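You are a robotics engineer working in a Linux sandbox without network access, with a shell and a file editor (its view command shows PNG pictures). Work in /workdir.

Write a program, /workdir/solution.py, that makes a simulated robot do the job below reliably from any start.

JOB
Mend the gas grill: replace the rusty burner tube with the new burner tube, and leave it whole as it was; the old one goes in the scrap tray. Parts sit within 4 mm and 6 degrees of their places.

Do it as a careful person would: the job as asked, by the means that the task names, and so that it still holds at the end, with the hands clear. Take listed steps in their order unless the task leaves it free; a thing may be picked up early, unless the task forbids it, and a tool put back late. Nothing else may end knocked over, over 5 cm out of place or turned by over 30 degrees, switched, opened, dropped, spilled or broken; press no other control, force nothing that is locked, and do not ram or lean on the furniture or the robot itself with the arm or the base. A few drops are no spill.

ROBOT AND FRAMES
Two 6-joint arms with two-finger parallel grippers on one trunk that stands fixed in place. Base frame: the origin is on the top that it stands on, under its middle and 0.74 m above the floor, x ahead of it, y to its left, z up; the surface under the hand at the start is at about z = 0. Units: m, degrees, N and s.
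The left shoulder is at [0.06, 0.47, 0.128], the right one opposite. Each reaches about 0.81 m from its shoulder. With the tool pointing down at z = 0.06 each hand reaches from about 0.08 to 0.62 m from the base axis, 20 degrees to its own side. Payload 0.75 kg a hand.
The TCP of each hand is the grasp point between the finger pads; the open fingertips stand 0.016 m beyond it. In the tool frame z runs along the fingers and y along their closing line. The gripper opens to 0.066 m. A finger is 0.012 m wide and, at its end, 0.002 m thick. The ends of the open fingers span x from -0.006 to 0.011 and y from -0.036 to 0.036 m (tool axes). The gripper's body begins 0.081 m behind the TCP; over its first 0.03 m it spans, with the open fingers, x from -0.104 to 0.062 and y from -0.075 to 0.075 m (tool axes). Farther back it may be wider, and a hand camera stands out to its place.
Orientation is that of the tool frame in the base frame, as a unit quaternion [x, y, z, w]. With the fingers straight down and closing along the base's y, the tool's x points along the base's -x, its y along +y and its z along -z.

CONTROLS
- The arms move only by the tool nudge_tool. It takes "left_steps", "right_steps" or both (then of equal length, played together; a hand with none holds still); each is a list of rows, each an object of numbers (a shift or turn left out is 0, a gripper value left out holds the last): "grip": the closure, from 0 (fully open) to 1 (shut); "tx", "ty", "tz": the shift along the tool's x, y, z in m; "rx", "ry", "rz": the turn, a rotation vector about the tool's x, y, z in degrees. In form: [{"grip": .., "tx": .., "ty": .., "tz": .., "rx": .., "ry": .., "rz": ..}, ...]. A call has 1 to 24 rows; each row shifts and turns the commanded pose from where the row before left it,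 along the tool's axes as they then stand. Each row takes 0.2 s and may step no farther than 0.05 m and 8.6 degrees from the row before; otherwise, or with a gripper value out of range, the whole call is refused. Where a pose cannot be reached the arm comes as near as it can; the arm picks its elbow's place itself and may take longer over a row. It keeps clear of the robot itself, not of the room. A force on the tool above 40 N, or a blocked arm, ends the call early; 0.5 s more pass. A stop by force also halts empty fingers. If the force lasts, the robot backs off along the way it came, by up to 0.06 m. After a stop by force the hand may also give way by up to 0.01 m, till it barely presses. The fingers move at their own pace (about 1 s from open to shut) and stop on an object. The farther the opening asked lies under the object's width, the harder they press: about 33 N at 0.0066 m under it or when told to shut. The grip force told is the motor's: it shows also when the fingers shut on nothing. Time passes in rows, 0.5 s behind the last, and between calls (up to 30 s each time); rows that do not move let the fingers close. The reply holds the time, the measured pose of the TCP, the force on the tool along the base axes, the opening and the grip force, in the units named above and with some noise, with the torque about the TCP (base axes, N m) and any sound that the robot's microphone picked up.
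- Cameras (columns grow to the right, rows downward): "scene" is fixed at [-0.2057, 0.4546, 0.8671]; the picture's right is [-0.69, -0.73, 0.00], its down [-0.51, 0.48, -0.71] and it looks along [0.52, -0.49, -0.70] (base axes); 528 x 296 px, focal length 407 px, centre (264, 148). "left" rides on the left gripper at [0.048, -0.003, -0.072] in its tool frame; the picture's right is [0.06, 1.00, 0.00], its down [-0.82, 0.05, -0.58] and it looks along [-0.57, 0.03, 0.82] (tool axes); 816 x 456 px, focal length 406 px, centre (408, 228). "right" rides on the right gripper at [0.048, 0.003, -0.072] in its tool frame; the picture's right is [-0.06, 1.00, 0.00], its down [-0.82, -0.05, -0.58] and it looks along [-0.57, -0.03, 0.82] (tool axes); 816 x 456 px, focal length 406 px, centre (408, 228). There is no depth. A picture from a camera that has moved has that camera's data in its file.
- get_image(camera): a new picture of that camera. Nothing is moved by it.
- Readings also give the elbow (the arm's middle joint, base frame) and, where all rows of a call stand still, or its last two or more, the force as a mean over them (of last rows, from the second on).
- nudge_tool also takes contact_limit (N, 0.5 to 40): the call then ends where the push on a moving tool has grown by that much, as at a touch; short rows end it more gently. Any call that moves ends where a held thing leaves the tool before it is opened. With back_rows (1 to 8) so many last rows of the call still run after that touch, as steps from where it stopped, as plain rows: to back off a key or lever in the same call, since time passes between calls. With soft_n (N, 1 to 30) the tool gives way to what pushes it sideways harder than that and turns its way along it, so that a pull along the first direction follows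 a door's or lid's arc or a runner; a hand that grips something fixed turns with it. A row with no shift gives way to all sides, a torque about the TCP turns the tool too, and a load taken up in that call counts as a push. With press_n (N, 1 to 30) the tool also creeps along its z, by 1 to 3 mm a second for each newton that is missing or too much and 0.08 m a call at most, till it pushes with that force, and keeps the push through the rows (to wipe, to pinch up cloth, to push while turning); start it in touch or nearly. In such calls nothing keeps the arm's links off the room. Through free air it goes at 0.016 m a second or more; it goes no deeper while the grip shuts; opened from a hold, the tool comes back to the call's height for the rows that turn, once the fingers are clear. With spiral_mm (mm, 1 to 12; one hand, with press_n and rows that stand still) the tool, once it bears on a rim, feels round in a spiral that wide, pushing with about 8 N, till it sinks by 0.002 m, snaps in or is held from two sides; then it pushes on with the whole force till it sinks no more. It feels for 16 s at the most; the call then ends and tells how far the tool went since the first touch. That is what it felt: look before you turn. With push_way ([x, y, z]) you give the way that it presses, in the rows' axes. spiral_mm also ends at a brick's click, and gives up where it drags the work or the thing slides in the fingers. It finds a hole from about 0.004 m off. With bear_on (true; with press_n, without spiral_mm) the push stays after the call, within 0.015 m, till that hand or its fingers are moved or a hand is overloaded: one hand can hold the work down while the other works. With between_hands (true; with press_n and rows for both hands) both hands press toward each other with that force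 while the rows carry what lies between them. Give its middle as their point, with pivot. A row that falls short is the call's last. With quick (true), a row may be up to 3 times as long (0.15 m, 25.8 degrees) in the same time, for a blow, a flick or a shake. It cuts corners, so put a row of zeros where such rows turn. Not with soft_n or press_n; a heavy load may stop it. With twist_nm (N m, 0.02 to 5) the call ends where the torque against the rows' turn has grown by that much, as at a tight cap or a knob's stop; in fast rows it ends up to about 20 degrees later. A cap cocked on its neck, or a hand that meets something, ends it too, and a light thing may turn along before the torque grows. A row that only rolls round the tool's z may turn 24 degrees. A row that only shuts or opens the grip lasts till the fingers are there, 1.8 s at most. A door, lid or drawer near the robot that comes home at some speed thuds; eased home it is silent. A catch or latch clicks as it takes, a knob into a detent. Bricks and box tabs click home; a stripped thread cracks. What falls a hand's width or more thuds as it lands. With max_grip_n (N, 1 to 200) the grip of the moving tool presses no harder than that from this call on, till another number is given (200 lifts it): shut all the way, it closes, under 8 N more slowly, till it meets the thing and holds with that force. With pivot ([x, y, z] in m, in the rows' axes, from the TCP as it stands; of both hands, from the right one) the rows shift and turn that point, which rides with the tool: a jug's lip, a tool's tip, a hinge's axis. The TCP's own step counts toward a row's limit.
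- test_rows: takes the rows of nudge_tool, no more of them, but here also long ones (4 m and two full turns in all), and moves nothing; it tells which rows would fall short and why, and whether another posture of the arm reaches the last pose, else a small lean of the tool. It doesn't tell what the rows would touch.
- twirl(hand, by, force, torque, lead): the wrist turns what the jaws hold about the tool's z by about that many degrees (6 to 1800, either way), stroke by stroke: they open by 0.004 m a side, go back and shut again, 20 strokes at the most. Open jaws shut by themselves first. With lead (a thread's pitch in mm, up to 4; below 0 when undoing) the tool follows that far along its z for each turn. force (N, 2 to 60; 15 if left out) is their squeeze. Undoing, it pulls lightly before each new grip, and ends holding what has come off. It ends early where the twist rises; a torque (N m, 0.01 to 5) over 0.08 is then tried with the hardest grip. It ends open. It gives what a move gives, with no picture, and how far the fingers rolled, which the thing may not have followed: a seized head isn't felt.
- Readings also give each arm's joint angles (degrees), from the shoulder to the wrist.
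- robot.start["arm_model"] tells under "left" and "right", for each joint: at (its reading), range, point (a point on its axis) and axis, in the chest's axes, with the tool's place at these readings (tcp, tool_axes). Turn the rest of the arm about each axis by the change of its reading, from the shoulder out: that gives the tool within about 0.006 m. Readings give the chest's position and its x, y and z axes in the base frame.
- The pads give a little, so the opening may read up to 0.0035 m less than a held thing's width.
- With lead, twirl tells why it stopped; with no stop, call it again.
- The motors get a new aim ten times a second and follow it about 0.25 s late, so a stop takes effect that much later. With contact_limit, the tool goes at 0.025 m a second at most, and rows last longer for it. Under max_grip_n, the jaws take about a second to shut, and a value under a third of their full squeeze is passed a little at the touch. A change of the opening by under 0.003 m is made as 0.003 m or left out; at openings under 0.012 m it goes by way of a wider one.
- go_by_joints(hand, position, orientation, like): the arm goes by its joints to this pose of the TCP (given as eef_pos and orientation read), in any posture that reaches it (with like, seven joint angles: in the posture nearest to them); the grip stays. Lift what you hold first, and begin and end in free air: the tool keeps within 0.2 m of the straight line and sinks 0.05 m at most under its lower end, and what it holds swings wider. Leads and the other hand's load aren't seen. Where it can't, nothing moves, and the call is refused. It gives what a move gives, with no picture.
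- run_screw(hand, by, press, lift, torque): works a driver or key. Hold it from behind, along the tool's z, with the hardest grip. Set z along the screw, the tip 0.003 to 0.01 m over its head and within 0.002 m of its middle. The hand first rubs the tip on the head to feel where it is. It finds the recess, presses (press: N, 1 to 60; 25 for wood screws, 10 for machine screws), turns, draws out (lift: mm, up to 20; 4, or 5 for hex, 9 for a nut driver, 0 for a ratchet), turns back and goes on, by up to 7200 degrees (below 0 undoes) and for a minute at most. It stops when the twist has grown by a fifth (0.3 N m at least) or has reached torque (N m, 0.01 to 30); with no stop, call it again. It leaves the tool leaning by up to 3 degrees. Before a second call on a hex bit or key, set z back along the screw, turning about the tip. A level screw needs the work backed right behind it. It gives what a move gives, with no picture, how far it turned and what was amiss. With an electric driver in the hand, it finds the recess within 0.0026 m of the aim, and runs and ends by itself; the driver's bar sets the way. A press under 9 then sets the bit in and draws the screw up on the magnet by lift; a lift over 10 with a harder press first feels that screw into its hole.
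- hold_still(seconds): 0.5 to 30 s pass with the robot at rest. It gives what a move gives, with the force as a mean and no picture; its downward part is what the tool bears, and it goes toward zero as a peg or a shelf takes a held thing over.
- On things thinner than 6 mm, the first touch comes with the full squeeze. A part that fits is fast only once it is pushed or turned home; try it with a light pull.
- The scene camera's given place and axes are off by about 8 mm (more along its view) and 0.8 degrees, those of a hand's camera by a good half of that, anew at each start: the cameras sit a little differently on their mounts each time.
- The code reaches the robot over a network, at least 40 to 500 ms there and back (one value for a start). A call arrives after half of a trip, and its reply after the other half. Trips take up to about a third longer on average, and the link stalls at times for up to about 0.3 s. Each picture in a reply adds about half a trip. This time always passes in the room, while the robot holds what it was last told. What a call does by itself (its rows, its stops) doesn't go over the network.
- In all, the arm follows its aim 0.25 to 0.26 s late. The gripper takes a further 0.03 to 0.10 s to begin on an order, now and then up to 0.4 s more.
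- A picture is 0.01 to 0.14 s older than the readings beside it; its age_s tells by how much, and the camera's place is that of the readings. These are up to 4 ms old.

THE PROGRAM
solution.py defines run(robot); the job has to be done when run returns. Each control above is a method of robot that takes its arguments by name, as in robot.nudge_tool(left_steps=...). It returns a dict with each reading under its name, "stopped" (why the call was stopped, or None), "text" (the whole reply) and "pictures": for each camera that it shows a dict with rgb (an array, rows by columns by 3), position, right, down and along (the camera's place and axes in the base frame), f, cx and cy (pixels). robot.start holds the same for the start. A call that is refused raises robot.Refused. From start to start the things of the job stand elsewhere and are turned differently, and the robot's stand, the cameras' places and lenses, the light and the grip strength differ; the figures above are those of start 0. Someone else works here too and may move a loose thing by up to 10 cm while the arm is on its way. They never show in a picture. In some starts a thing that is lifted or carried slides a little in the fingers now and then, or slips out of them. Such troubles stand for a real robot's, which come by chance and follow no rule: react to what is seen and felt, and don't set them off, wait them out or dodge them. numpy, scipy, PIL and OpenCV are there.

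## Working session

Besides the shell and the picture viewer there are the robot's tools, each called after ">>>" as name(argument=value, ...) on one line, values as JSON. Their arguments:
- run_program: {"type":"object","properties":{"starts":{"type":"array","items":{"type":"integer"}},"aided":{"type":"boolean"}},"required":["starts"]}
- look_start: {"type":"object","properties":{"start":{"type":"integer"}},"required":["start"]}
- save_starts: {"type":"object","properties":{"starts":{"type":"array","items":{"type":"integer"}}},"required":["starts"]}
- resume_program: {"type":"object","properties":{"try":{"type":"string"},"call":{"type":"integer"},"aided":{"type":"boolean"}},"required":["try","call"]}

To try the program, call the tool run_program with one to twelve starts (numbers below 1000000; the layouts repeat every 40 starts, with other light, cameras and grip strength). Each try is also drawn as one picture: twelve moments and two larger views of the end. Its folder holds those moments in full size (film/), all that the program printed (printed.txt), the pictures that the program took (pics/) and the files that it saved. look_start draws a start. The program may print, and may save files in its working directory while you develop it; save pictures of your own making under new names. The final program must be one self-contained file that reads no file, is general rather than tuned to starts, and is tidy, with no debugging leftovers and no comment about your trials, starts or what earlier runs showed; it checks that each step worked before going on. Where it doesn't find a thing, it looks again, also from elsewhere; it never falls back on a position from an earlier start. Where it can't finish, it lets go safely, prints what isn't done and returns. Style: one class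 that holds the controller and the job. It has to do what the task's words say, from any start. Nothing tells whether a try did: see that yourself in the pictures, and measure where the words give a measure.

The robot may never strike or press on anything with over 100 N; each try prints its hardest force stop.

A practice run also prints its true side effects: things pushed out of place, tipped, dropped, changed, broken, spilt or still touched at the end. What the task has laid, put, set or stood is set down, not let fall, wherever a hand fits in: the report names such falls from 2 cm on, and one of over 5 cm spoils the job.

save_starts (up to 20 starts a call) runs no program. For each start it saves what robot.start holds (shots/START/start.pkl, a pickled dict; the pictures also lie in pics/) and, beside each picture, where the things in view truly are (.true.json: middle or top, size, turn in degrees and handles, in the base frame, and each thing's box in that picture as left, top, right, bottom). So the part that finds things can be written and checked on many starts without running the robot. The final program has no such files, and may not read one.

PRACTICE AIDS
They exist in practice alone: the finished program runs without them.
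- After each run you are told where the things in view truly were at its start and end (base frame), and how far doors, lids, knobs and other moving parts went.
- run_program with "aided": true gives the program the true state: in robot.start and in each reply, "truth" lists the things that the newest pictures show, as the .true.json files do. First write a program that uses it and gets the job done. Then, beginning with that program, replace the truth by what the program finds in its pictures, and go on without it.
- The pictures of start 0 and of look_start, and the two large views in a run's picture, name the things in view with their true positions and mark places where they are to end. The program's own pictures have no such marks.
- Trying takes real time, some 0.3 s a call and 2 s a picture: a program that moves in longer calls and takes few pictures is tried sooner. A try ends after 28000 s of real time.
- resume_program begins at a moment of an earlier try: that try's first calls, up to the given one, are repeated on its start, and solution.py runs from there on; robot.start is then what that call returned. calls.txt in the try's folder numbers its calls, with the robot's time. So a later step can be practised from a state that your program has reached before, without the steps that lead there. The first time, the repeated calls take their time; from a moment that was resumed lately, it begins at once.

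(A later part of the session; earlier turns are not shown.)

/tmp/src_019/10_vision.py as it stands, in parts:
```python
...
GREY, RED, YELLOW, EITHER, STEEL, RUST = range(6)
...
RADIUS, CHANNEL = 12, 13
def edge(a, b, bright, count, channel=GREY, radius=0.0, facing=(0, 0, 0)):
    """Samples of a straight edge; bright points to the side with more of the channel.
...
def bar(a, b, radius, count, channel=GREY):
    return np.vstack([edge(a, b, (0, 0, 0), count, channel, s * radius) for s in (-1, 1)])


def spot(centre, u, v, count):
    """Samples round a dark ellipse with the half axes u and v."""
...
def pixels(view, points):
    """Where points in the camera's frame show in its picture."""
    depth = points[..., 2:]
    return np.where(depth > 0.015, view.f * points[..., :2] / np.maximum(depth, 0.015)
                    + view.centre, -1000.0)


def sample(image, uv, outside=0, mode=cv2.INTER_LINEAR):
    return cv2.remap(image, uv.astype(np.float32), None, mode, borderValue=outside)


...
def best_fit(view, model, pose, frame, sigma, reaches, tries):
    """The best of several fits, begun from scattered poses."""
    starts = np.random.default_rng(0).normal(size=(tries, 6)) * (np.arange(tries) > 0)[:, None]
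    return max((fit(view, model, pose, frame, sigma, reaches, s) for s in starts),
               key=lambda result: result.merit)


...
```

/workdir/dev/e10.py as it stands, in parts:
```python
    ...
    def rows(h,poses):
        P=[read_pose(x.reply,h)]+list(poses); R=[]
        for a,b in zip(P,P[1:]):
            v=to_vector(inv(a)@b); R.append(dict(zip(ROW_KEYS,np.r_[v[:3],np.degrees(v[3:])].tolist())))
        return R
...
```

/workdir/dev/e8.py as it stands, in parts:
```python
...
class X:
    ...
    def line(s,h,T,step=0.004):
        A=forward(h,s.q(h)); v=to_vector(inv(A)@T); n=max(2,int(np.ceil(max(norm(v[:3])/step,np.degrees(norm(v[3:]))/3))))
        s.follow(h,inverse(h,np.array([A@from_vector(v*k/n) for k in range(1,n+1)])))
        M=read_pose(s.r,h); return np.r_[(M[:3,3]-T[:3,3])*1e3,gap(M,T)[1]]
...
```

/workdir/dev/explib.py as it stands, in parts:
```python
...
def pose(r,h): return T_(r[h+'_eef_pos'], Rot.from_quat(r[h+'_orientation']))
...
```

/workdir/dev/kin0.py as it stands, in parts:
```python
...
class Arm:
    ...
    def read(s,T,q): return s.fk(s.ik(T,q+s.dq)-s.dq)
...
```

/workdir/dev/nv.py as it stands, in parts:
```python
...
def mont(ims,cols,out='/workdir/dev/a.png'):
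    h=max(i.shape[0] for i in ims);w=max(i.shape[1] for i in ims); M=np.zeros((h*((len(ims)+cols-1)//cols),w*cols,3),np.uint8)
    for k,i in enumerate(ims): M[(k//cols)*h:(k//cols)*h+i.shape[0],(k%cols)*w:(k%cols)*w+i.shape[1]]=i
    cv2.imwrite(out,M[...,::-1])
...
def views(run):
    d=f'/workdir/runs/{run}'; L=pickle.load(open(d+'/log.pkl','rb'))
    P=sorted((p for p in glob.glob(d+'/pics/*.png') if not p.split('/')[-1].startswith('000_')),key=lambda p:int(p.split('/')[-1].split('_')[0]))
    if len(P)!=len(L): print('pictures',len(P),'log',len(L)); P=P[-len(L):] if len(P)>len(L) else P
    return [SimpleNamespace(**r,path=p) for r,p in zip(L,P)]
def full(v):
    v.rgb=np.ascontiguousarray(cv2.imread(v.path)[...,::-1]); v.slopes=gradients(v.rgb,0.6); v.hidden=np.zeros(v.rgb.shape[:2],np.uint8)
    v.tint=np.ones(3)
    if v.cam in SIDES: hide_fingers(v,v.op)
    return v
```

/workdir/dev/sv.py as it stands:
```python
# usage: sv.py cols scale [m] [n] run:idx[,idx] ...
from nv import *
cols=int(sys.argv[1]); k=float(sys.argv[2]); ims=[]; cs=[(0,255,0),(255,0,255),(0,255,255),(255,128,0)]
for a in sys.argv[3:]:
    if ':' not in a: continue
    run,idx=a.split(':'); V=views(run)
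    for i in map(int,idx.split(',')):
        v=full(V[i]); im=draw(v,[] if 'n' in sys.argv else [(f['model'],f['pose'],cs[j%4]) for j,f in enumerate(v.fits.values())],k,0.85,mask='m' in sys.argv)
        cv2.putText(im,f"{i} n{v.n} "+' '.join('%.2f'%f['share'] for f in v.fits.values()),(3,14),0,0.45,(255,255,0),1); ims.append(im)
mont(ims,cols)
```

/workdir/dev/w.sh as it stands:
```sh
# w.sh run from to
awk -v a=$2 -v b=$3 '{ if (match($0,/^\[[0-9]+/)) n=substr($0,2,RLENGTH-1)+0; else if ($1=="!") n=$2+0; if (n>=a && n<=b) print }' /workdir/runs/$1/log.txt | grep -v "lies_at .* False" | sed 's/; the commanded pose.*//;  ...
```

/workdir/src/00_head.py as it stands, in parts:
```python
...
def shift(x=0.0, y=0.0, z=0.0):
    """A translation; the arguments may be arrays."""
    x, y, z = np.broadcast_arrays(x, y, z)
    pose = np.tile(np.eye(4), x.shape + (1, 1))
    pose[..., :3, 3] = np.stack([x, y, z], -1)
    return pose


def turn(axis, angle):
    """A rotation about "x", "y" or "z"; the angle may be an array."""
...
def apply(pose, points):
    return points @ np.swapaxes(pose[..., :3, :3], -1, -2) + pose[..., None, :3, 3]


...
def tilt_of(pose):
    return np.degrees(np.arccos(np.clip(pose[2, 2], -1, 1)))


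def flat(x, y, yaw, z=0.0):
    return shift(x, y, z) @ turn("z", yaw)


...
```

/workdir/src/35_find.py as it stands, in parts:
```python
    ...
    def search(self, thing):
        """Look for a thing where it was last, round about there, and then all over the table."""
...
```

```bash
cd /workdir; bash dev/w.sh 027_start127 120 400 200 | grep -v "settle\|touch miss" | head -90; ls runs/027_start127; cat runs/027_start127/printed.txt
```

```text
[122 v30] recognise heat shield True 0.92/111 (0.191 0.050 0.000 yaw 45 tilt 1.0) [-1.3 1. 1.1 0.5 -0.4 -0.1] TRUE err [-3.8 1.2 0.5] yaw -0 tilt 0
[122 v30] lies_at heat shield table True 
[122 v30] PLAN rusty tube tray -> table left 7.6 (+90 p14 r3 y-0) (0.165 -0.100 0.000 yaw 105 tilt 0.0)
[122 v30] PLAN rusty tube table -> table left 3.3 (-90 p18 r0 y0) (0.075 0.200 0.000 yaw -90 tilt 0.0)
[126 v31] recognise rusty tube True 0.93/119 (0.460 0.199 0.047 yaw -42 tilt 0.5) [ 0.3 0.8 1.4 0.4 -0.4 0.1] TRUE err [-5.2 0.9 2.4] yaw 1 tilt 0
[129 v32] recognise rusty tube True 0.91/158 (0.460 0.199 0.047 yaw -42 tilt 0.4) [-0.4 -0.2 -0.7 -0.1 0. -0. ] TRUE err [-5.6 1. 1.7] yaw 1 tilt 0
[135 v32] grip True 0.91/158 op 0.0208
[136 v33] in hand 0.77/136 op 0.0208 slide [-0.6 2.2 0.4 -0.3 -0.1 -0.1] skew 0.0 at [-0.9 0.7 0.5 0.1 -0.9 0.1] F [ 4.5 -2.8 -0.3] TRUE err [-5.3 0.7 1.5] yaw 1 tilt 1
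[139 v34] in hand 0.85/151 op 0.0208 slide [ 0.1 0. -0. -0. -0.3 0. ] skew 0.0 at [ 0.4 -5.5 98. 0.2 -0.1 -0.1] F [ 1.9 -0.2 -2.1] TRUE err [-5. 1.2 1.5] yaw 1 tilt 1
[144 v35] in hand 0.88/156 op 0.0208 slide [-0.1 -0.1 -0. 0.1 0.2 0.1] skew 0.0 at (0.072 0.200 0.145 yaw -90 tilt 1.8) F [ 1.7 -2.7 -1.3] TRUE err [-5.8 0.3 -1.6] yaw 0 tilt 2
[147 v36] in hand 0.86/153 op 0.0208 slide [-0. 0.1 0. 0.1 -0. 0.1] skew 0.0 at (0.072 0.200 0.013 yaw -89 tilt 1.2) F [0.4 0.3 0.4] TRUE err [-4.7 1.7 -0.5] yaw 0 tilt 1
[154 v37] recognise rusty tube True 0.94/91 (0.073 0.201 -0.000 yaw -90 tilt 0.1) [ 0.8 -1.7 0.4 0.2 -0.2 -0.1] TRUE err [-4.4 1.5 -0.5] yaw 1 tilt 0
[154 v37] lies_at rusty tube table True 
[154 v37] PLAN new tube seat -> table right 5.2 (-90 p14 r0 y0) (0.330 -0.070 0.000 yaw 180 tilt 0.0)
[161 v38] recognise new tube True 0.97/126 (0.294 -0.117 -0.001 yaw 114 tilt 0.6) [-0.8 1. 4.5 0.5 0.5 0.1] TRUE err [-7.6 -3.4 -0.6] yaw 1 tilt 0
[164 v39] recognise new tube True 0.96/178 (0.295 -0.117 0.000 yaw 113 tilt 0.4) [-0.3 -0.4 1. 0.1 0.2 -0.1] TRUE err [-7.1 -3.4 0.3] yaw 0 tilt 0
[168 v39] grip True 0.96/178 op 0.0208
[169 v40] in hand 0.92/177 op 0.0208 slide [ 0.2 -0.1 1.4 0. 0.5 -0.1] skew 0.0 at (0.295 -0.118 0.001 yaw 113 tilt 0.5) F [0. 0. 4.4] TRUE err [-7.2 -2.7 0.8] yaw 0 tilt 0
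 ! 171 nudge_tool stopped in row 18 (right hand): the held thing left the tool
[176 v41] recognise new tube True 0.98/96 (0.280 -0.121 -0.000 yaw 113 tilt 0.3) [ 2.4 14.8 -1.4 -0.3 -0.6 -0.7] TRUE err [-7.7 -2.5 -0.5] yaw -0 tilt 0
[176 v41] PLAN new tube seat -> table right 5.1 (-90 p7 r0 y0) (0.330 -0.070 0.000 yaw 165 tilt 0.0)
[179 v42] recognise new tube True 0.98/147 (0.280 -0.121 -0.000 yaw 113 tilt 0.5) [ 0.3 -0. -0. 0. -0.2 0. ] TRUE err [-7.8 -2.3 -0.5] yaw -0 tilt 0
[182 v43] recognise new tube True 0.97/184 (0.280 -0.121 0.000 yaw 113 tilt 0.4) [-0.2 -0.2 0.9 0.1 0.2 -0.1] TRUE err [-7.5 -2.3 0.5] yaw -0 tilt 0
[186 v43] grip True 0.97/184 op 0.0210
[187 v44] in hand 0.94/173 op 0.0210 slide [ 0.4 -0.3 0.8 0.1 0.3 -0.1] skew 0.0 at (0.281 -0.121 0.001 yaw 112 tilt 0.4) F [-0.3 0. 5.8] TRUE err [-6.4 -3.2 0.9] yaw -1 tilt 0
[190 v45] in hand 0.94/174 op 0.0210 slide [-0.1 -0.1 -0.1 -0.1 0.3 0. ] skew 0.0 at (0.283 -0.121 0.142 yaw 112 tilt 1.4) F [ 0.2 0.5 -3.6] TRUE err [-7.2 -2.8 0.1] yaw 0 tilt 1
[194 v46] in hand 0.93/172 op 0.0210 slide [-0. 0.1 0.1 0.1 0.1 -0. ] skew 0.0 at (0.332 -0.065 0.151 yaw 165 tilt 0.3) F [-2.1 -4. -1.8] TRUE err [-6.6 -1.5 1.1] yaw -0 tilt 0
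[197 v47] in hand 0.90/166 op 0.0210 slide [ 0.1 0.1 0.1 0. -0.2 -0. ] skew 0.0 at (0.332 -0.069 0.014 yaw 165 tilt 0.3) F [-0.4 -0.7 0.4] TRUE err [-6.5 -1.3 1.4] yaw 0 tilt 0
[204 v48] recognise new tube True 0.99/149 (0.330 -0.070 0.001 yaw 165 tilt 0.8) [ 0.1 -0.2 -0.8 0.1 -0.7 0. ] TRUE err [-7. -1.7 0.7] yaw 0 tilt 0
[204 v48] PLAN new tube seat -> seat left 2.1 (+90 p14 r0 y0) (0.459 0.200 0.046 yaw -42 tilt 0.9)
[210 v49] recognise new tube True 0.91/87 (0.333 -0.067 -0.000 yaw 166 tilt 0.7) [-2.5 -2.9 -0.9 -0.6 0.6 0.4] TRUE err [-4. 0.4 -0.2] yaw 1 tilt 0
[213 v50] recognise new tube True 0.86/90 (0.382 -0.086 -0.000 yaw 141 tilt 0.3) [-52. 6. 0.3 0.3 0.4 -24.6] TRUE err [-3.1 1.8 -0.2] yaw 0 tilt 0
[216 v50] PLAN new tube seat -> table right 5.1 (-90 p14 r0 y0) (0.330 -0.070 0.000 yaw 180 tilt 0.0)
[221 v51] recognise new tube True 0.97/117 (0.378 -0.089 -0.000 yaw 141 tilt 0.5) [ 1.4 4.7 -0.1 0.1 -0.5 -0.3] TRUE err [-7.1 -1. -0.3] yaw -0 tilt 0
[224 v52] recognise new tube True 0.93/172 (0.378 -0.089 0.001 yaw 141 tilt 0.4) [-0.4 0.2 1.5 0.3 0.1 -0.1] TRUE err [-6.9 -1.4 1.1] yaw -0 tilt 0
[228 v52] grip True 0.93/172 op 0.0208
[229 v53] in hand 0.89/171 op 0.0208 slide [ 0.4 -0.2 1.4 -0.1 0.1 -0.2] skew 0.0 at (0.378 -0.089 0.001 yaw 141 tilt 0.4) F [ 0.2 -1.6 4.5] TRUE err [-6.9 -2.4 1.3] yaw -0 tilt 0
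[232 v54] in hand 0.92/177 op 0.0210 slide [-0.1 -0. -0.1 -0.1 0.3 0. ] skew 0.0 at (0.379 -0.087 0.140 yaw 141 tilt 1.1) F [-0.4 1. -3.2] TRUE err [-6.6 -1.8 0.3] yaw -0 tilt 1
[236 v55] in hand 0.90/172 op 0.0208 slide [ 0.8 0.2 0.3 0.4 -3.5 -0. ] skew 1.6 at (0.330 -0.065 0.150 yaw -180 tilt 3.1) F [-2.3 -2.7 -2.2] TRUE err [-6.5 -2.3 1.3] yaw 0 tilt 4
[239 v56] in hand 0.87/166 op 0.0208 slide [ 0.3 0. -0. -0. -1. -0.1] skew 2.6 at (0.332 -0.068 0.016 yaw 180 tilt 2.2) F [1. 1.2 0.2] TRUE err [-6.7 -2.4 1. ] yaw -0 tilt 2
[246 v57] recognise new tube True 0.96/124 (0.330 -0.069 0.001 yaw -180 tilt 0.4) [-0. -0.2 -1.1 0.5 -0.4 0. ] TRUE err [-6.6 -2. 0.9] yaw 0 tilt 0
[246 v57] PLAN new tube seat -> seat left 1.9 (+90 p18 r0 y0) (0.459 0.200 0.046 yaw -42 tilt 0.9)
[252 v58] recognise new tube True 0.85/56 (0.333 -0.067 0.000 yaw -179 tilt 0.9) [-2.8 -2.4 -0.5 -1. -0. 0.5] TRUE err [-3.8 0.3 0.3] yaw 1 tilt 0
[255 v59] recognise new tube True 0.90/164 (0.334 -0.065 0.000 yaw -179 tilt 0.5) [-1. -1.1 -0.1 0.3 0.4 -0.2] TRUE err [-2.9 1.5 0.2] yaw 1 tilt 0
[265 v59] grip True 0.90/164 op 0.0210
[266 v60] in hand 0.85/146 op 0.0210 slide [ 0.6 -0.6 -0.4 0.2 0.5 0.6] skew 0.0 at (0.333 -0.065 0.000 yaw -179 tilt 0.7) F [-1.4 1.7 0.7] TRUE err [-3.4 1.5 0. ] yaw 0 tilt 0
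 ! 268 nudge_tool stopped in row 12 (left hand): the held thing left the tool
[273 v61] recognise new tube True 0.92/120 (0.331 -0.068 0.001 yaw 177 tilt 0.7) [ 2. 2.9 1.5 -0.3 -0.5 -4.3] TRUE err [-3.3 1.6 1.5] yaw 1 tilt 0
[273 v61] PLAN new tube seat -> seat left 2.0 (+90 p18 r0 y0) (0.459 0.200 0.046 yaw -42 tilt 0.9)
[276 v62] recognise new tube True 0.89/85 (0.330 -0.070 -0.001 yaw 177 tilt 0.7) [ 0.3 1.4 -2.1 0.2 -0.3 0.3] TRUE err [-3.7 0.3 -0.6] yaw 1 tilt 0
[279 v63] recognise new tube True 0.94/163 (0.331 -0.069 -0.000 yaw 177 tilt 0.5) [-1.1 -1. 0.6 0.2 0.7 -0.3] TRUE err [-2.6 1.3 -0. ] yaw 1 tilt 0
[284 v63] grip True 0.94/163 op 0.0210
[285 v64] in hand 0.84/145 op 0.0210 slide [ 0.7 -0.6 1. 0.1 0.8 -0.5] skew 0.0 at (0.331 -0.068 0.000 yaw 177 tilt 1.4) F [ 1.6 -3.6 -0.2] TRUE err [-2.7 1.6 0.3] yaw 1 tilt 0
[288 v65] in hand 0.89/153 op 0.0210 slide [ 0.1 0. -0. 0.1 -0.2 0. ] skew 0.0 at (0.331 -0.065 0.158 yaw 178 tilt 8.0) F [ 0.6 0.5 -2.2] TRUE err [-4.1 0.4 -0.3] yaw 1 tilt 8
[293 v66] in hand 0.83/130 0.78/59 op 0.0206 slide [ 2.6 -0.2 0.4 0.2 -11.1 0.5] skew 8.9 at [ 3.1 -6.4 100.6 -0.7 -11.5 0.8] F [-3.8 3.3 -2.1] TRUE err [-5.4 1.6 0.8] yaw 1 tilt 12
[293 v66] grill_stays True 0.83/130 0.78/59 0.77/27 [-0.7 1.7 -0.8 -0.1 0.3 -0. ]
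[293 v66] RETREAT new tube 3.8 (0.330 -0.070 0.000 yaw 180 tilt 0.0)
[297 v67] in hand 0.83/131 op 0.0204 slide [-0.1 0.1 -0.1 0. 0.3 0. ] skew 8.6 at (0.328 -0.070 0.164 yaw 180 tilt 8.8) F [-2.8 4.1 -2.9] TRUE err [-3.5 0.9 -0.6] yaw -0 tilt 9
[300 v68] in hand 0.84/132 op 0.0204 slide [ 0.1 -0. 0.1 0.1 -0.3 -0. ] skew 8.9 at (0.325 -0.069 0.016 yaw -180 tilt 9.0) F [ 0.7 -0.2 0.6] TRUE err [-2.9 1. -0.2] yaw 0 tilt 9
[307 v69] recognise new tube True 0.90/78 (0.326 -0.071 0.000 yaw -180 tilt 0.8) [ 4.1 1.5 -1. -1. 0.1 0.4] TRUE err [-3.9 0.6 0.3] yaw 1 tilt 0
[311 v70] search_grill 0.98/73 0.84/208 [-0. 0. 0. 0. 0. 0.] [-0.5 -0.3 -1.4 -0.1 0.8 -0.1]
[311 v70] PLAN new tube seat -> seat left 2.6 (+90 p7 r0 y0) (0.459 0.200 0.046 yaw -42 tilt 0.9)
[315 v71] recognise new tube True 0.91/98 (0.327 -0.071 0.002 yaw 180 tilt 0.8) [-0.5 -0.6 1.2 0. 0.2 -0.4] TRUE err [-3.4 1.2 1.6] yaw 1 tilt 0
[318 v72] recognise new tube True 0.93/183 (0.327 -0.071 -0.000 yaw 180 tilt 0.3) [-0.5 0.5 -1.7 0.5 -0.2 0. ] TRUE err [-2.9 0.8 -0.1] yaw 1 tilt 0
[330 v72] grip True 0.93/183 op 0.0210
[331 v73] in hand 0.87/141 op 0.0210 slide [-0.9 -1.4 -0.1 -0.1 0. 0.2] skew 0.0 at (0.326 -0.071 0.000 yaw 180 tilt 0.5) F [ 2.9 -5.9 -0.1] TRUE err [-3. 0.9 0.2] yaw -0 tilt 0
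[334 v74] in hand 0.90/146 op 0.0210 slide [-0.2 0.2 -0.2 0.2 0.6 -0. ] skew 0.0 at (0.329 -0.069 0.166 yaw -179 tilt 10.9) F [-2.4 5.8 -2.7] TRUE err [-4.2 0.8 -0.1] yaw 0 tilt 11
[339 v75] in hand 0.88/143 op 0.0210 slide [ 0.1 -0.2 0.2 -0.1 -0.4 0. ] skew 0.0 at [ 0.3 -6.5 92.8 -0.9 -0.2 0.1] F [-0.3 0.4 0.2] TRUE err [-5.6 1.7 1.3] yaw -0 tilt 1
[339 v75] grill_stays True 0.88/143 0.77/23 [-1.1 0.2 -0.8 -0.1 0.2 -0.1]
[344 v76] in hand 0.85/138 op 0.0210 slide [-0.2 0.3 -0.2 0.4 0.4 -0. ] skew 0.0 at [-2.8 1.4 26.9 0.4 0.5 0. ] F [ 0.7 -0.4 -0.4] TRUE err [-4.8 1.7 0.4] yaw 1 tilt 1
[349 v77] in hand 0.84/136 op 0.0210 slide [ 0. 0.1 -0.1 -0.1 -0.1 -0.1] skew 0.0 at [ 0.6 1.6 -0.9 0.2 -0.4 0.1] F [-1. -0.6 12.3] TRUE err [-4.8 2.5 0.6] yaw -0 tilt 1
[349 v77] seat True
[355 v78] recognise new tube True 0.75/131 (0.460 0.200 0.046 yaw -42 tilt 0.2) [ 0.4 -0.7 0.5 -0.6 1.4 -0.1] TRUE err [-4.7 1.6 1.1] yaw -0 tilt 0
[355 v78] lies_at new tube seat True [ 1. 0.9 -0.4 -0.3 1. 0. ]
[355 v78] PLAN rusty tube tray -> table left 5.9 (-90 p28 r6 y0) (0.330 -0.085 0.000 yaw -15 tilt 0.0)
[360 v79] recognise rusty tube True 0.96/68 (0.073 0.200 -0.000 yaw -90 tilt 0.2) [ 0.4 0.1 0. -0.1 -0.1 0.1] TRUE err [-4.3 1.2 -0.5] yaw 1 tilt 0
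[363 v80] recognise rusty tube True 0.89/145 (0.073 0.200 -0.001 yaw -90 tilt 0.3) [ 0. -0.2 -0.2 0.2 0.4 0. ] TRUE err [-4.5 1. -0.7] yaw 1 tilt 0
[367 v80] grip True 0.89/145 op 0.0212
[368 v81] in hand 0.82/115 op 0.0212 slide [-0.1 1.6 1.3 0.5 -1.8 -0.7] skew 0.4 at (0.072 0.205 -0.000 yaw -90 tilt 0.9) F [1.5 6. 9.4] TRUE err [-5. 0.7 -0.3] yaw 1 tilt 1
 ! 370 nudge_tool stopped in row 13 (left hand): the held thing left the tool
[375 v82] recognise rusty tube False 0.37/17 
[379 v83] recognise rusty tube False 0.35/99 
[382 v84] recognise rusty tube False 0.47/46 
[386 v85] recognise rusty tube False 0.34/72 
[391 v86] recognise rusty tube False 0.31/60 
[394 v87] recognise rusty tube False 0.38/72 
[397 v88] recognise rusty tube False 0.48/64 
[400 v89] recognise rusty tube False 0.34/89 
calls.txt
film
film.png
log.pkl
log.txt
pics
printed.txt
solution.py
state.pkl
FAIL Stuck('the rusty tube is nowhere to be seen') calls 416 views 94 t 914.8 real 840 cpu 106 | !171:stopped in row 18 (right, 213:moved new, !268:stopped in row 12 (left , 293:retreat new, !370:stopped in row 13 (left , 375:unseen rus, 379:unseen rus, 382:unseen rus, 386:unseen rus, 391:unseen rus, 394:unseen rus, 397:unseen rus, 400:unseen rus, 405:unseen rus, 408:unseen rus, 411:unseen rus, 414:unseen rus
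```

```bash
cd /workdir; cat > dev/s3.py <<'E'
import sys,re,glob
# per carry: part, grasp, openings and cumulative slide through the first 3 in-hand looks
want=sys.argv[1]
for d in sorted(sum((glob.glob(f'/workdir/runs/{a}*') for a in sys.argv[2:]),[])):
    try: L=open(d+'/log.txt').read().split('\n')
    except: continue
    cur=None; rows=[]
    for l in L:
        m=re.search(r'PLAN (\w+).*-> (\w+) (\w+) [\d.]+ (\(.*?\))',l)
        if m: cur=[m[1],m[2],m[3][0],m[4],[]]; rows.append(cur)
        if 'left the tool' in l and l.startswith('   !') and cur: cur[4].append('LOST r'+re.search(r'row (\d+)',l)[1])
        m=re.search(r'in hand.*op ([\d.]+) slide \[(.*?)\]',l)
        if m and cur and len(cur[4])<3:
            v=[float(x) for x in m[2].split()]; cur[4].append('%.1f z%+.1f rx%+.0f ry%+.0f'%(float(m[1])*1e3,v[2],v[3],v[4]))
    for r in rows:
        if r[0] in want.split(',') and r[4]: print(d.split('/')[-1][:3]+'_'+d.split('start')[-1],r[0][:3],r[1][:4],r[2],r[3],' | '.join(r[4]))
E
python dev/s3.py grate 027
```

```text
027_120 gra tabl r (+180 p24 r0 y0) 48.0 z-0.1 rx-0 ry+0 | 48.0 z+0.0 rx+0 ry+1 | 48.0 z-0.4 rx-0 ry-1
027_120 gra seat r (+180 p24 r0 y0) 47.2 z+0.5 rx+0 ry-1 | 47.2 z+0.3 rx-0 ry+0 | 46.8 z+0.6 rx+0 ry+1
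027_121 gra tabl l (-0 p0 r0 y0) 46.6 z+0.3 rx+0 ry+0 | 46.6 z+0.2 rx+0 ry+0 | 46.6 z-0.3 rx-0 ry-0
027_121 gra seat l (-0 p0 r0 y0) 46.6 z+0.8 rx+0 ry-0 | 46.6 z-0.0 rx+0 ry-0 | 46.6 z-0.2 rx-0 ry-0
027_121 gra seat l (-0 p16 r0 y0) 46.9 z+0.9 rx+0 ry-0 | 46.9 z-0.0 rx-0 ry+0 | 46.7 z+0.3 rx-0 ry-0
027_122 gra tabl l (-0 p8 r0 y0) 46.5 z+1.4 rx-0 ry-0 | 46.5 z+0.1 rx+0 ry-0 | 46.5 z-0.1 rx-0 ry+0
027_122 gra seat l (-0 p8 r0 y0) 46.5 z+1.0 rx-0 ry+1 | 46.5 z+0.1 rx-0 ry+0 | 46.5 z+0.0 rx+0 ry-2
027_123 gra tabl l (-0 p16 r0 y0) 46.4 z+2.0 rx-0 ry+1 | 46.4 z-0.0 rx+0 ry-12 | 46.4 z+0.1 rx-0 ry-0
027_123 gra seat l (-0 p16 r0 y0) 46.8 z+1.3 rx-0 ry+2 | 46.4 z-0.0 rx-0 ry-0 | 46.4 z-0.0 rx-0 ry+0
027_124 gra tabl l (-0 p24 r0 y0) 46.7 z+0.1 rx+0 ry+0 | 46.7 z-0.0 rx+0 ry-0 | 46.7 z+0.0 rx-0 ry-0
027_125 gra tabl l (-0 p16 r0 y0) 46.4 z-0.3 rx-0 ry-0 | 46.4 z-0.0 rx+0 ry-0 | 46.4 z-0.0 rx-0 ry-0
027_125 gra seat l (-0 p16 r0 y0) 46.4 z+0.3 rx-0 ry+0 | 46.4 z+0.1 rx+0 ry-0 | 46.4 z-0.3 rx-0 ry-4
027_126 gra tabl l (-0 p24 r0 y0) 48.1 z-0.1 rx-0 ry-0 | 48.1 z-0.4 rx+0 ry-0 | 48.5 z-2.2 rx-0 ry+1
027_126 gra seat l (-0 p24 r0 y0) 46.9 z+1.1 rx+0 ry-0 | 46.7 z+0.4 rx+0 ry-0 | 46.7 z+0.0 rx-0 ry+0
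027_127 gra tabl l (-0 p8 r0 y0) 46.6 z+1.2 rx-0 ry+0 | 46.4 z-0.1 rx-0 ry-0 | 46.4 z+0.0 rx+0 ry+0
027_128 gra tabl r (+180 p24 r0 y0) 46.4 z+1.0 rx+0 ry+1 | 46.4 z+0.1 rx+0 ry+0 | 46.4 z-0.3 rx-0 ry-0
027_128 gra seat r (+180 p24 r0 y0) 46.4 z+0.8 rx-0 ry-0 | 46.4 z-0.0 rx-0 ry+0 | 46.4 z+0.1 rx+0 ry+1
027_129 gra tabl l (-0 p16 r0 y0) 46.7 z+0.6 rx-0 ry-0 | 46.7 z-0.2 rx+0 ry-0 | 46.7 z+0.1 rx+0 ry-0
027_130 gra tabl l (-0 p8 r0 y0) 45.8 z-0.3 rx+0 ry+0 | 45.8 z+0.1 rx+0 ry+0 | 45.8 z-0.0 rx-0 ry+0
027_130 gra seat l (-0 p8 r0 y0) 46.1 z-0.4 rx+0 ry+0 | 46.1 z+0.0 rx-0 ry-0 | 46.1 z+0.0 rx-0 ry+0
027_131 gra tabl l (-0 p16 r0 y0) 46.5 z+1.3 rx-0 ry-0 | 46.5 z-0.9 rx+1 ry-13 | 46.5 z-0.1 rx+0 ry-0
027_131 gra seat l (-0 p16 r0 y0) 46.9 z+1.4 rx+0 ry+0 | 46.9 z+0.1 rx+1 ry-19 | 45.8 z+3.3 rx+2 ry+1
027_131 gra seat l (-0 p0 r0 y0) 46.5 z-0.1 rx+0 ry-0 | LOST r9
027_131 gra seat l (-0 p0 r0 y0) 46.5 z+0.8 rx-0 ry+0 | 46.5 z+0.1 rx-0 ry-0 | 46.5 z+0.2 rx-0 ry+0
```

```bash
cd /workdir; python dev/s3.py grate 020 021 | awk '{print}' | grep -v "ry[+-][01] |.*ry[+-][01] |.*ry[+-][01]$" ; python dev/s3.py rusty,new 020 021 027 | grep -v "ry[+-][01] |.*ry[+-][01] |.*ry[+-][01]$"; python dev/s3.py rusty,new 020 021 027 | wc -l;  python dev/s3.py grate 020 021 | wc -l; python dev/s3.py heat 020 021 027| wc -l
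```

```text
020_104 gra seat l (-0 p16 r0 y0) 48.4 z+0.6 rx+0 ry-0 | LOST r8
020_84 gra tabl l (-0 p24 r0 y0) 48.4 z-0.4 rx-0 ry-0 | 48.4 z-0.2 rx-0 ry+0 | LOST r7
020_88 gra seat l (-0 p16 r5 y0) 48.4 z+0.1 rx+0 ry-0 | LOST r14
020_88 gra seat r (+180 p24 r0 y0) 48.4 z+0.3 rx+0 ry-0 | 48.4 z-0.2 rx+0 ry+2 | 48.4 z+0.0 rx-0 ry-0
020_92 gra tabl l (-0 p8 r0 y0) 48.4 z+1.0 rx+0 ry-1 | 48.4 z-0.1 rx-0 ry+0 | 48.4 z-5.6 rx+0 ry+4
020_94 gra tabl l (-0 p8 r0 y0) 48.5 z-0.9 rx+0 ry+0 | 48.5 z-0.3 rx-0 ry-0 | 48.5 z-5.4 rx+0 ry+3
020_99 gra seat l (-0 p24 r0 y0) 48.3 z+2.1 rx-1 ry+1 | 48.3 z-0.5 rx+1 ry-2 | 48.3 z-0.5 rx-0 ry-0
021_107 gra tabl l (-0 p8 r0 y0) 48.4 z+0.4 rx+0 ry+0 | 48.4 z-0.1 rx+0 ry-0 | 48.4 z-0.2 rx-0 ry+0 | LOST r21
021_107 gra seat l (-0 p16 r0 y0) 48.4 z+0.2 rx+0 ry+0 | 48.4 z-0.1 rx-0 ry-0 | 48.2 z-9.4 rx-1 ry+30 | LOST r11
021_111 gra seat l (-0 p8 r0 y0) 48.3 z+0.0 rx-0 ry+0 | 48.5 z+0.0 rx-0 ry+0 | LOST r15
020_104 new tabl r (+90 p15 r8 y-8) 20.9 z-0.5 rx-0 ry-0 | 20.9 z-0.2 rx-0 ry-0 | 20.6 z-0.7 rx+0 ry-5
020_104 new seat l (-90 p7 r5 y0) 20.9 z-0.1 rx+1 ry-0 | LOST r22
020_88 new seat r (-90 p0 r-8 y0) 20.8 z+0.1 rx+0 ry+0 | 20.8 z-0.2 rx-0 ry+0 | 20.5 z-0.2 rx+0 ry-2
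020_94 new seat l (+90 p18 r0 y0) 21.1 z-1.4 rx+0 ry-1 | 21.1 z-0.0 rx+0 ry+0 | 21.1 z+0.1 rx+0 ry-4
020_96 new seat r (+90 p0 r-4 y-0) 20.7 z+1.3 rx-0 ry-0 | 20.7 z-0.1 rx+0 ry+0 | 20.7 z+0.1 rx+0 ry+4
021_106 new seat l (+90 p18 r0 y0) 21.0 z+0.4 rx+0 ry+0 | 21.0 z-0.2 rx+0 ry+0 | 21.0 z-0.6 rx+0 ry+4
021_109 rus tray r (+90 p0 r0 y0) 21.2 z-0.3 rx+0 ry-0 | 21.2 z+0.1 rx-0 ry-0 | 21.0 z-1.0 rx+1 ry-4
021_110 new seat r (+90 p0 r8 y-0) 20.7 z-0.2 rx-0 ry+0 | 20.7 z-0.0 rx+0 ry+0 | 20.7 z-0.1 rx-0 ry-2
021_118 new seat r (+90 p18 r0 y0) 21.1 z+0.3 rx-0 ry-0 | 21.1 z-0.1 rx+0 ry-0 | 21.1 z-0.3 rx+0 ry+2
027_122 rus tabl l (+90 p18 r0 y0) 21.1 z+0.5 rx-0 ry+1 | 20.8 z+0.1 rx-0 ry-1 | 20.8 z-0.4 rx+0 ry-4
027_122 new tabl r (+90 p28 r-6 y-0) 20.8 z+0.1 rx+0 ry+2 | 20.5 z+0.4 rx-0 ry+1 | 20.5 z-0.3 rx+0 ry+1
027_122 new seat l (+90 p18 r0 y0) 21.1 z+0.6 rx+0 ry+1 | 20.8 z-0.3 rx+0 ry-1 | 20.8 z+0.5 rx-0 ry-4
027_124 rus tray r (+90 p18 r0 y0) 20.7 z+4.3 rx-0 ry-0 | LOST r13
027_125 rus tabl l (-90 p14 r3 y0) 21.1 z+0.0 rx-0 ry-0 | 20.7 z-0.5 rx+0 ry+3 | 20.7 z-0.2 rx-0 ry+0
027_125 new seat l (-90 p18 r0 y0) 21.1 z-0.1 rx+0 ry+0 | 21.1 z+0.1 rx-0 ry+0 | 21.1 z-0.7 rx+1 ry+2
027_126 rus tray r (+90 p0 r0 y0) 20.9 z+1.0 rx+0 ry+0 | 20.9 z+0.1 rx-0 ry-0 | 20.7 z-1.1 rx+0 ry-5
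027_126 new seat r (-90 p0 r-4 y0) 20.9 z-0.0 rx+0 ry+0 | LOST r8
027_127 new tabl r (-90 p14 r0 y0) 20.8 z+1.4 rx+0 ry+0 | LOST r18
027_127 new tabl r (-90 p14 r0 y0) 20.8 z+1.4 rx-0 ry+0 | 21.0 z-0.1 rx-0 ry+0 | 20.8 z+0.3 rx+0 ry-4
027_127 new seat l (+90 p18 r0 y0) 21.0 z-0.4 rx+0 ry+0 | LOST r12
027_127 new seat l (+90 p18 r0 y0) 21.0 z+1.0 rx+0 ry+1 | 21.0 z-0.0 rx+0 ry-0 | 20.6 z+0.4 rx+0 ry-11
027_127 rus tabl l (-90 p28 r6 y0) 21.2 z+1.3 rx+0 ry-2 | LOST r13
027_129 rus tray r (+90 p14 r3 y-0) 21.2 z+1.4 rx+0 ry+0 | 20.7 z+0.5 rx-0 ry-4 | LOST r11
027_130 rus tabl l (+90 p15 r8 y-0) 21.0 z-0.5 rx+0 ry-0 | 20.8 z+0.1 rx+0 ry-2 | 20.8 z-0.0 rx+0 ry+0
027_131 new seat r (+90 p7 r-5 y-0) 21.0 z+0.2 rx+0 ry-0 | 21.0 z-0.3 rx+0 ry-0 | 21.0 z-0.4 rx-0 ry+3
101
58
75
```

```bash
cd /workdir/dev; cat nv.py; cat l1.py; python sv.py 2 0.9 n 027_start127:81,82,83,84,85 027_start124:38
```

```text
import pickle,glob,json,time,sys
exec(compile(''.join(open(_f).read() for _f in sorted(glob.glob('/workdir/src/*.py'))),'src','exec'))
np.set_printoptions(suppress=True,linewidth=200,precision=2)
def load(run): return pickle.load(open(glob.glob(f'/workdir/runs/{run}*')[0]+'/log.pkl','rb'))
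def shot(s): return pickle.load(open(f'/workdir/shots/{s}/start.pkl','rb'))
def truth(s):
    th={}
    for c in ['scene','left','right']:
        for t in json.load(open(f'/workdir/shots/{s}/pics/000_{c}.true.json'))['things']:
            if 'centre' in t: th[(t['name'],tuple(t['centre']))]=t
    return list(th.values())
def thing(tr,name,f=lambda t:True):
    t=[t for t in tr if t['name']==name and 'centre' in t and f(t)]
    if not t: return None
    t=t[0]; T=flat(*t['centre'][:2],t['yaw'],t['centre'][2]-t['size'][2]/2)
    return T@shift(y=0.018) if name=='gas grill' else T
def draw(view,items,k=1,gam=1,flip=True,mask=False):
    im=(255*(view.rgb/255.)**gam).astype(np.uint8)
    if mask: im=im.copy(); im[view.hidden>0,2]=160
    im=cv2.resize(im,None,fx=k,fy=k,interpolation=cv2.INTER_CUBIC if k>=1 else cv2.INTER_AREA).copy()
    for S,T,col in items:
        P,n,ok=outline_in(view,S,T)
        for p in pixels(view,P)[ok]:
            if np.abs(p).max()<3000: cv2.circle(im,(int(round((p[0]+.5)*k-.5)),int(round((p[1]+.5)*k-.5))),1,col,-1)
    return np.ascontiguousarray(im[::-1,::-1]) if flip and view.rgb.shape[1]>600 else im
def mont(ims,cols,out='/workdir/dev/a.png'):
    h=max(i.shape[0] for i in ims);w=max(i.shape[1] for i in ims); M=np.zeros((h*((len(ims)+cols-1)//cols),w*cols,3),np.uint8)
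    for k,i in enumerate(ims): M[(k//cols)*h:(k//cols)*h+i.shape[0],(k%cols)*w:(k%cols)*w+i.shape[1]]=i
    cv2.imwrite(out,M[...,::-1])
def dif(A,B):
    v=to_vector(inv(A)@B); return np.r_[v[:3]*1e3,np.degrees(v[3:])]
def views(run):
    d=f'/workdir/runs/{run}'; L=pickle.load(open(d+'/log.pkl','rb'))
    P=sorted((p for p in glob.glob(d+'/pics/*.png') if not p.split('/')[-1].startswith('000_')),key=lambda p:int(p.split('/')[-1].split('_')[0]))
    if len(P)!=len(L): print('pictures',len(P),'log',len(L)); P=P[-len(L):] if len(P)>len(L) else P
    return [SimpleNamespace(**r,path=p) for r,p in zip(L,P)]
def full(v):
    v.rgb=np.ascontiguousarray(cv2.imread(v.path)[...,::-1]); v.slopes=gradients(v.rgb,0.6); v.hidden=np.zeros(v.rgb.shape[:2],np.uint8)
    v.tint=np.ones(3)
    if v.cam in SIDES: hide_fingers(v,v.op)
    return v
from nv import *
run=sys.argv[1]; V=views(run); S=pickle.load(open(f'/workdir/runs/{run}/state.pkl','rb')); G=S['grill']
ims=[]
for i in map(int,sys.argv[2].split(',')):
    v=full(V[i])
    x,y=np.meshgrid(np.arange(-0.02,0.18,0.00025),np.arange(-0.13,0.13,0.001))
    P=np.dstack([x,y,0*x+0.119]); uv=pixels(v,apply(inv(v.pose)@G,P))
    im=(255*(sample(v.rgb,uv)/255.)**0.6).astype(np.uint8).copy()
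    for k in range(-2,18):
        c=int((k*0.01+0.02)/0.00025); cv2.line(im,(c,0),(c,8),(255,255,0),1); cv2.putText(im,str(k*10),(c-8,20),0,0.35,(255,255,0),1)
    print(i,(inv(G)@v.pose)[:3,3])
    ims.append(im)
mont(ims,1)
```

View /workdir/dev/a.png

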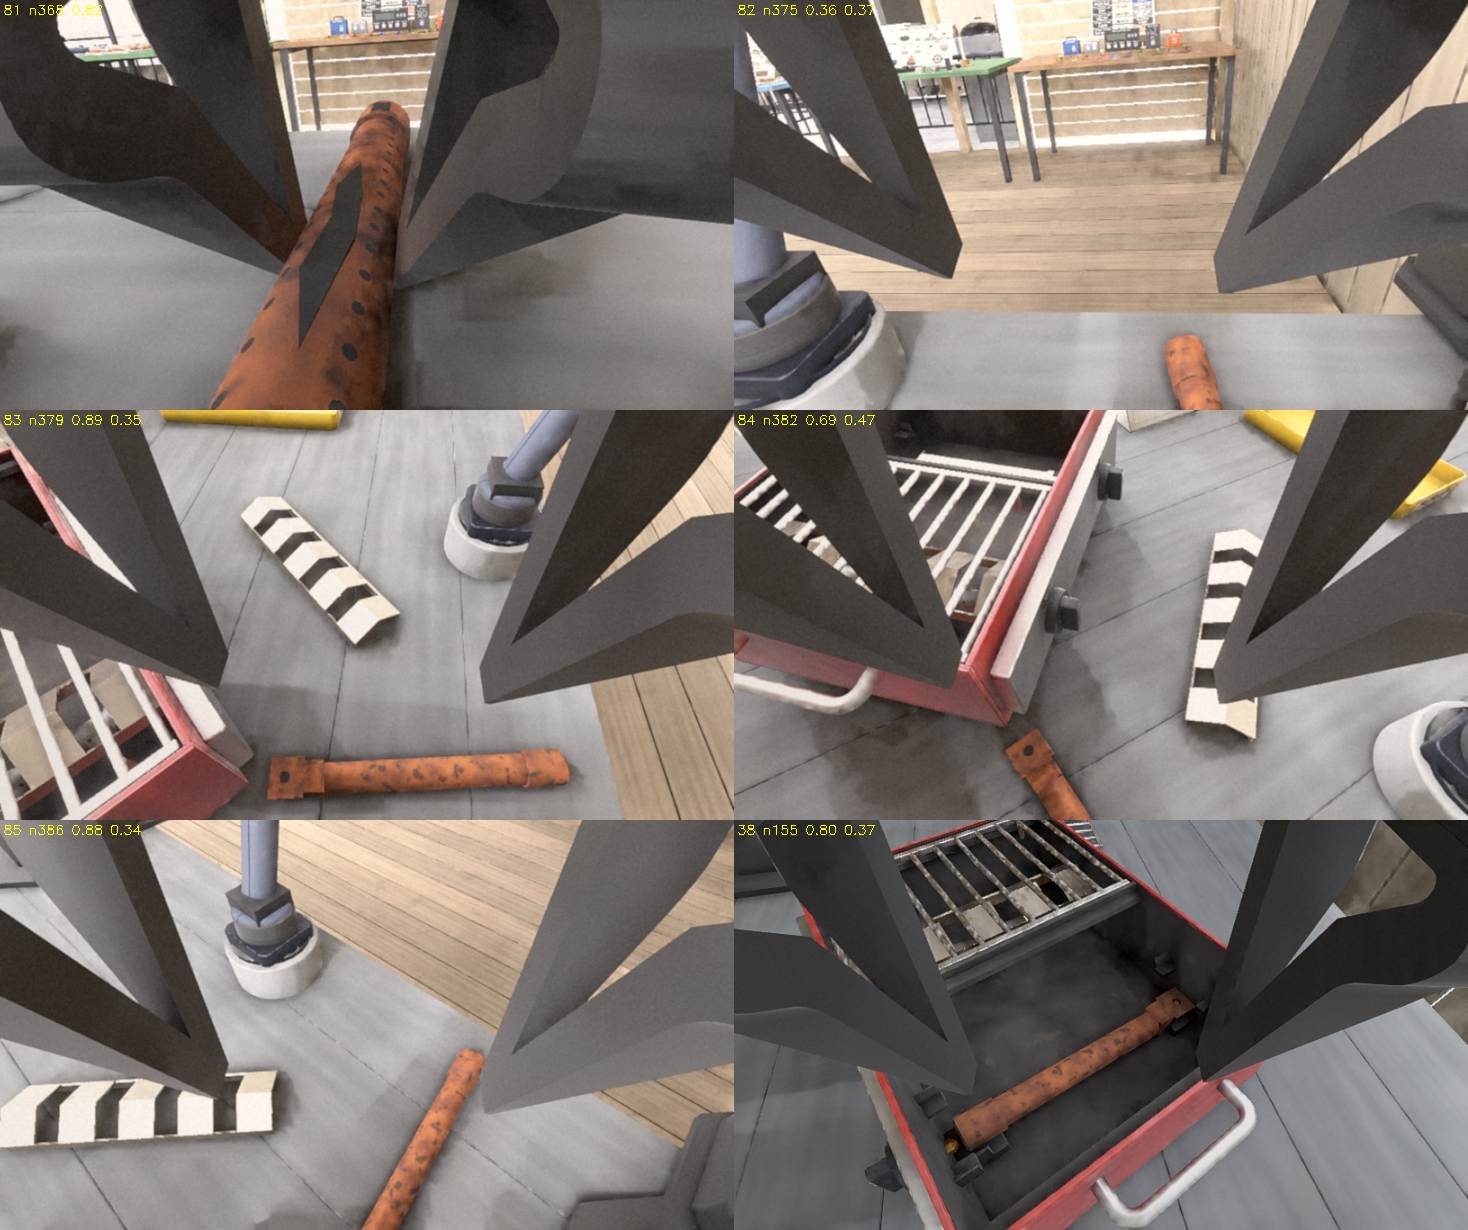

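```bash
cd /workdir/dev; cat > z1.py <<'E'
from nv import *
# z1.py run:idx:x:y:half ...   (coordinates in the flipped full-size picture)
ims=[]
for a in sys.argv[1:]:
    run,i,x,y,h=a.split(':'); x,y,h=int(x),int(y),int(h); v=full(views(run)[int(i)])
    im=(255*(v.rgb[::-1,::-1]/255.)**0.7).astype(np.uint8); im=np.pad(im,((h,h),(h,h),(0,0)))
    ims.append(cv2.resize(im[y:y+2*h,x:x+2*h],(480,480),interpolation=cv2.INTER_CUBIC))
mont(ims,3)
E
python z1.py 027_start127:83:335:410:50 027_start127:84:340:400:50 027_start129:35:440:360:50 027_start129:36:465:215:40 027_start124:36:395:315:50 027_start124:37:435:210:40
```

```text
(no output)
```

View /workdir/dev/a.png

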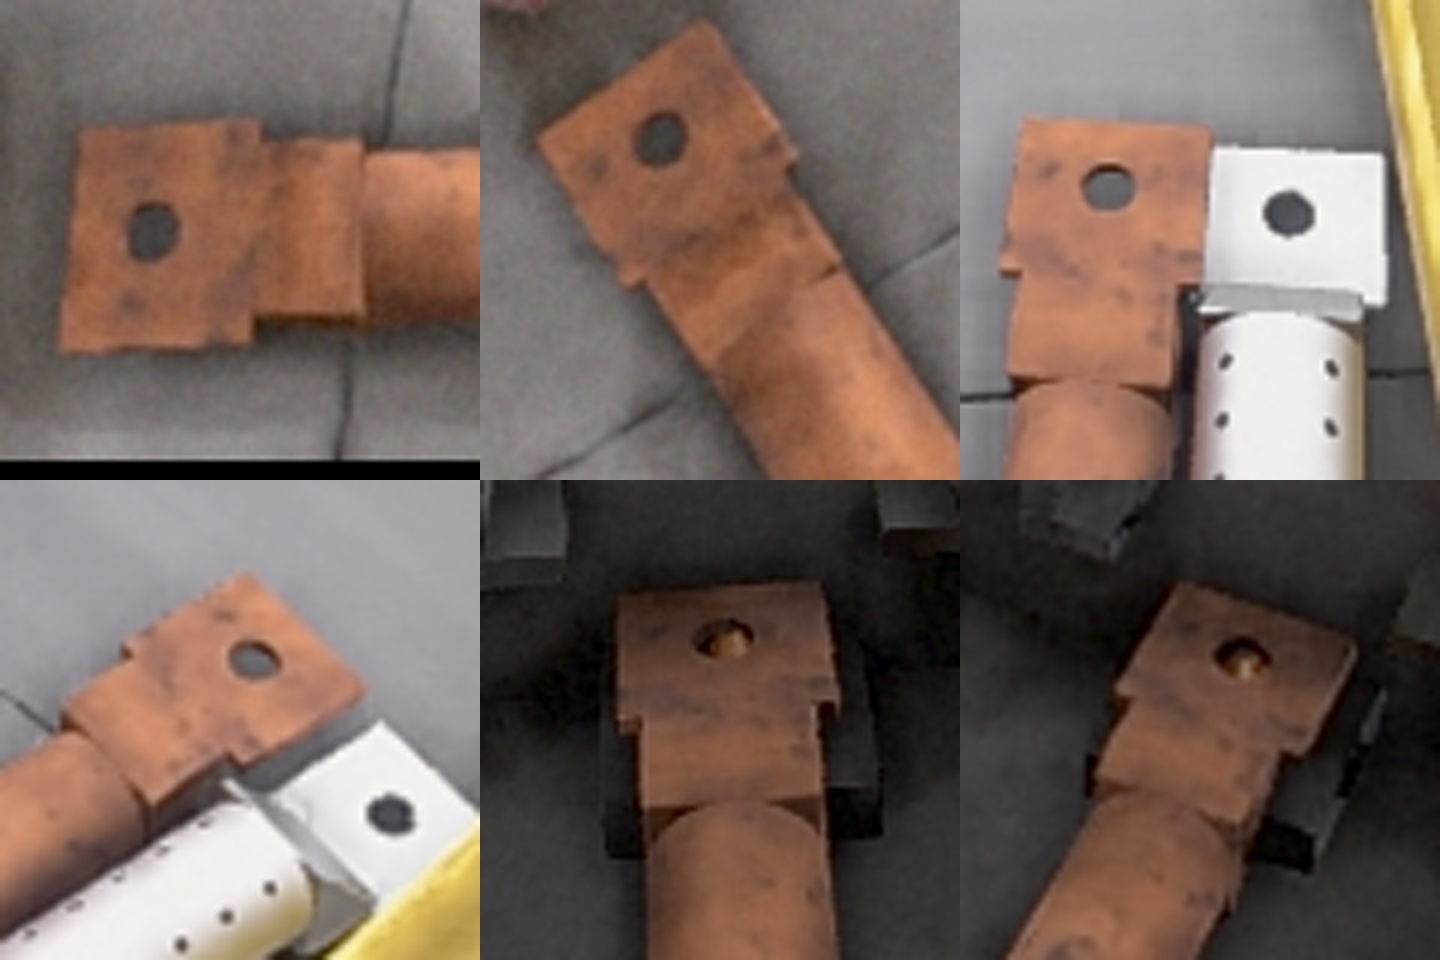

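```bash
cd /workdir; cp -r src /tmp/src_bak2; cd dev; cat > t1.py <<'E'
from nv import *
def rolled(a): return shift(z=0.013)@turn('y',a)@shift(z=-0.013)
def rect(v,T,z,y0,y1,cell=0.0001,half=0.02):
    y,x=np.meshgrid(np.arange(y0,y1,cell),np.arange(-half,half,cell))
    uv=pixels(v,apply(inv(v.pose)@T,np.dstack([x,y,0*x+z])))
    im=(255*(sample(v.rgb,uv,0,cv2.INTER_CUBIC)/255.)**0.7).astype(np.uint8).copy()
    for k in range(int(np.ceil(y0*200)),int(y1*200)+1):
        c=int((k*0.005-y0)/cell); cv2.line(im,(c,0),(c,8),(255,255,0),1); cv2.putText(im,str(k*5),(c-8,20),0,0.35,(255,255,0),1)
    for k in (-14,-11,0,11,14):
        r=int((k*1e-3+half)/cell); cv2.line(im,(0,r),(12,r),(255,255,0),1)
    return im
def under():
    rows=[bar((0,-0.076,0.013),(0,0.06,0.013),0.01106,24,EITHER),bar((0,-0.106,0.013),(0,-0.082,0.013),0.013,5,EITHER),
      edge((-0.014,0.1095,0),(0.014,0.1095,0),(0,-1,0),8,EITHER),spot(np.array([0,0.0983,0]),(0,0.0035,0),(0.0035,0,0),10)]
    for s in (-1,1): rows+=[edge((s*0.0141,0.088,0),(s*0.0141,0.1095,0),(-s,0,0),6,EITHER)]
    m=np.vstack(rows); m[:,CHANNEL]=EITHER; return m
ims=[]
for run,i in (('027_start127',83),('027_start129',36)):
    v=full(views(run)[i]); print([t for t in v.truth if 'rusty' in t['name']])
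    t=[t for t in v.truth if 'rusty' in t['name']][0]
    best=None
    for yaw in (0,180):
        T=flat(*t['centre'][:2],t['yaw']+yaw)@rolled(180)
        r=best_fit(v,under(),T,T@shift(z=0.013),(0.005,0.005,0.001,1,2,2),(14,8,5,3,2),30)
        if best is None or r.merit>best.merit: best=r
    print(best.share,best.hits,best.pose[:3,3],tilt_of(best.pose))
    ims+=[rect(v,best.pose,0.0,0.05,0.12),rect(v,best.pose,0.0,-0.125,-0.055)]
mont(ims,2)
E
python t1.py
```

```text
[{'name': 'rusty burner tube', 'centre': [0.075, 0.256, 0.012], 'size': [0.028, 0.218, 0.026], 'yaw': 99.0, 'tilt': 179, 'foot_top_z': [-0.002, 0.027]}]
0.9738231724211364 85.69643917306 [0.07 0.26 0.03] 179.6498006659695
[{'name': 'rusty burner tube', 'centre': [0.29, -0.168, 0.012], 'size': [0.028, 0.218, 0.026], 'yaw': 82.0, 'tilt': 179, 'foot_top_z': [-0.002, 0.027]}]
0.9101928713063452 79.18677980365203 [ 0.29 -0.17  0.03] 179.19782394040624
```

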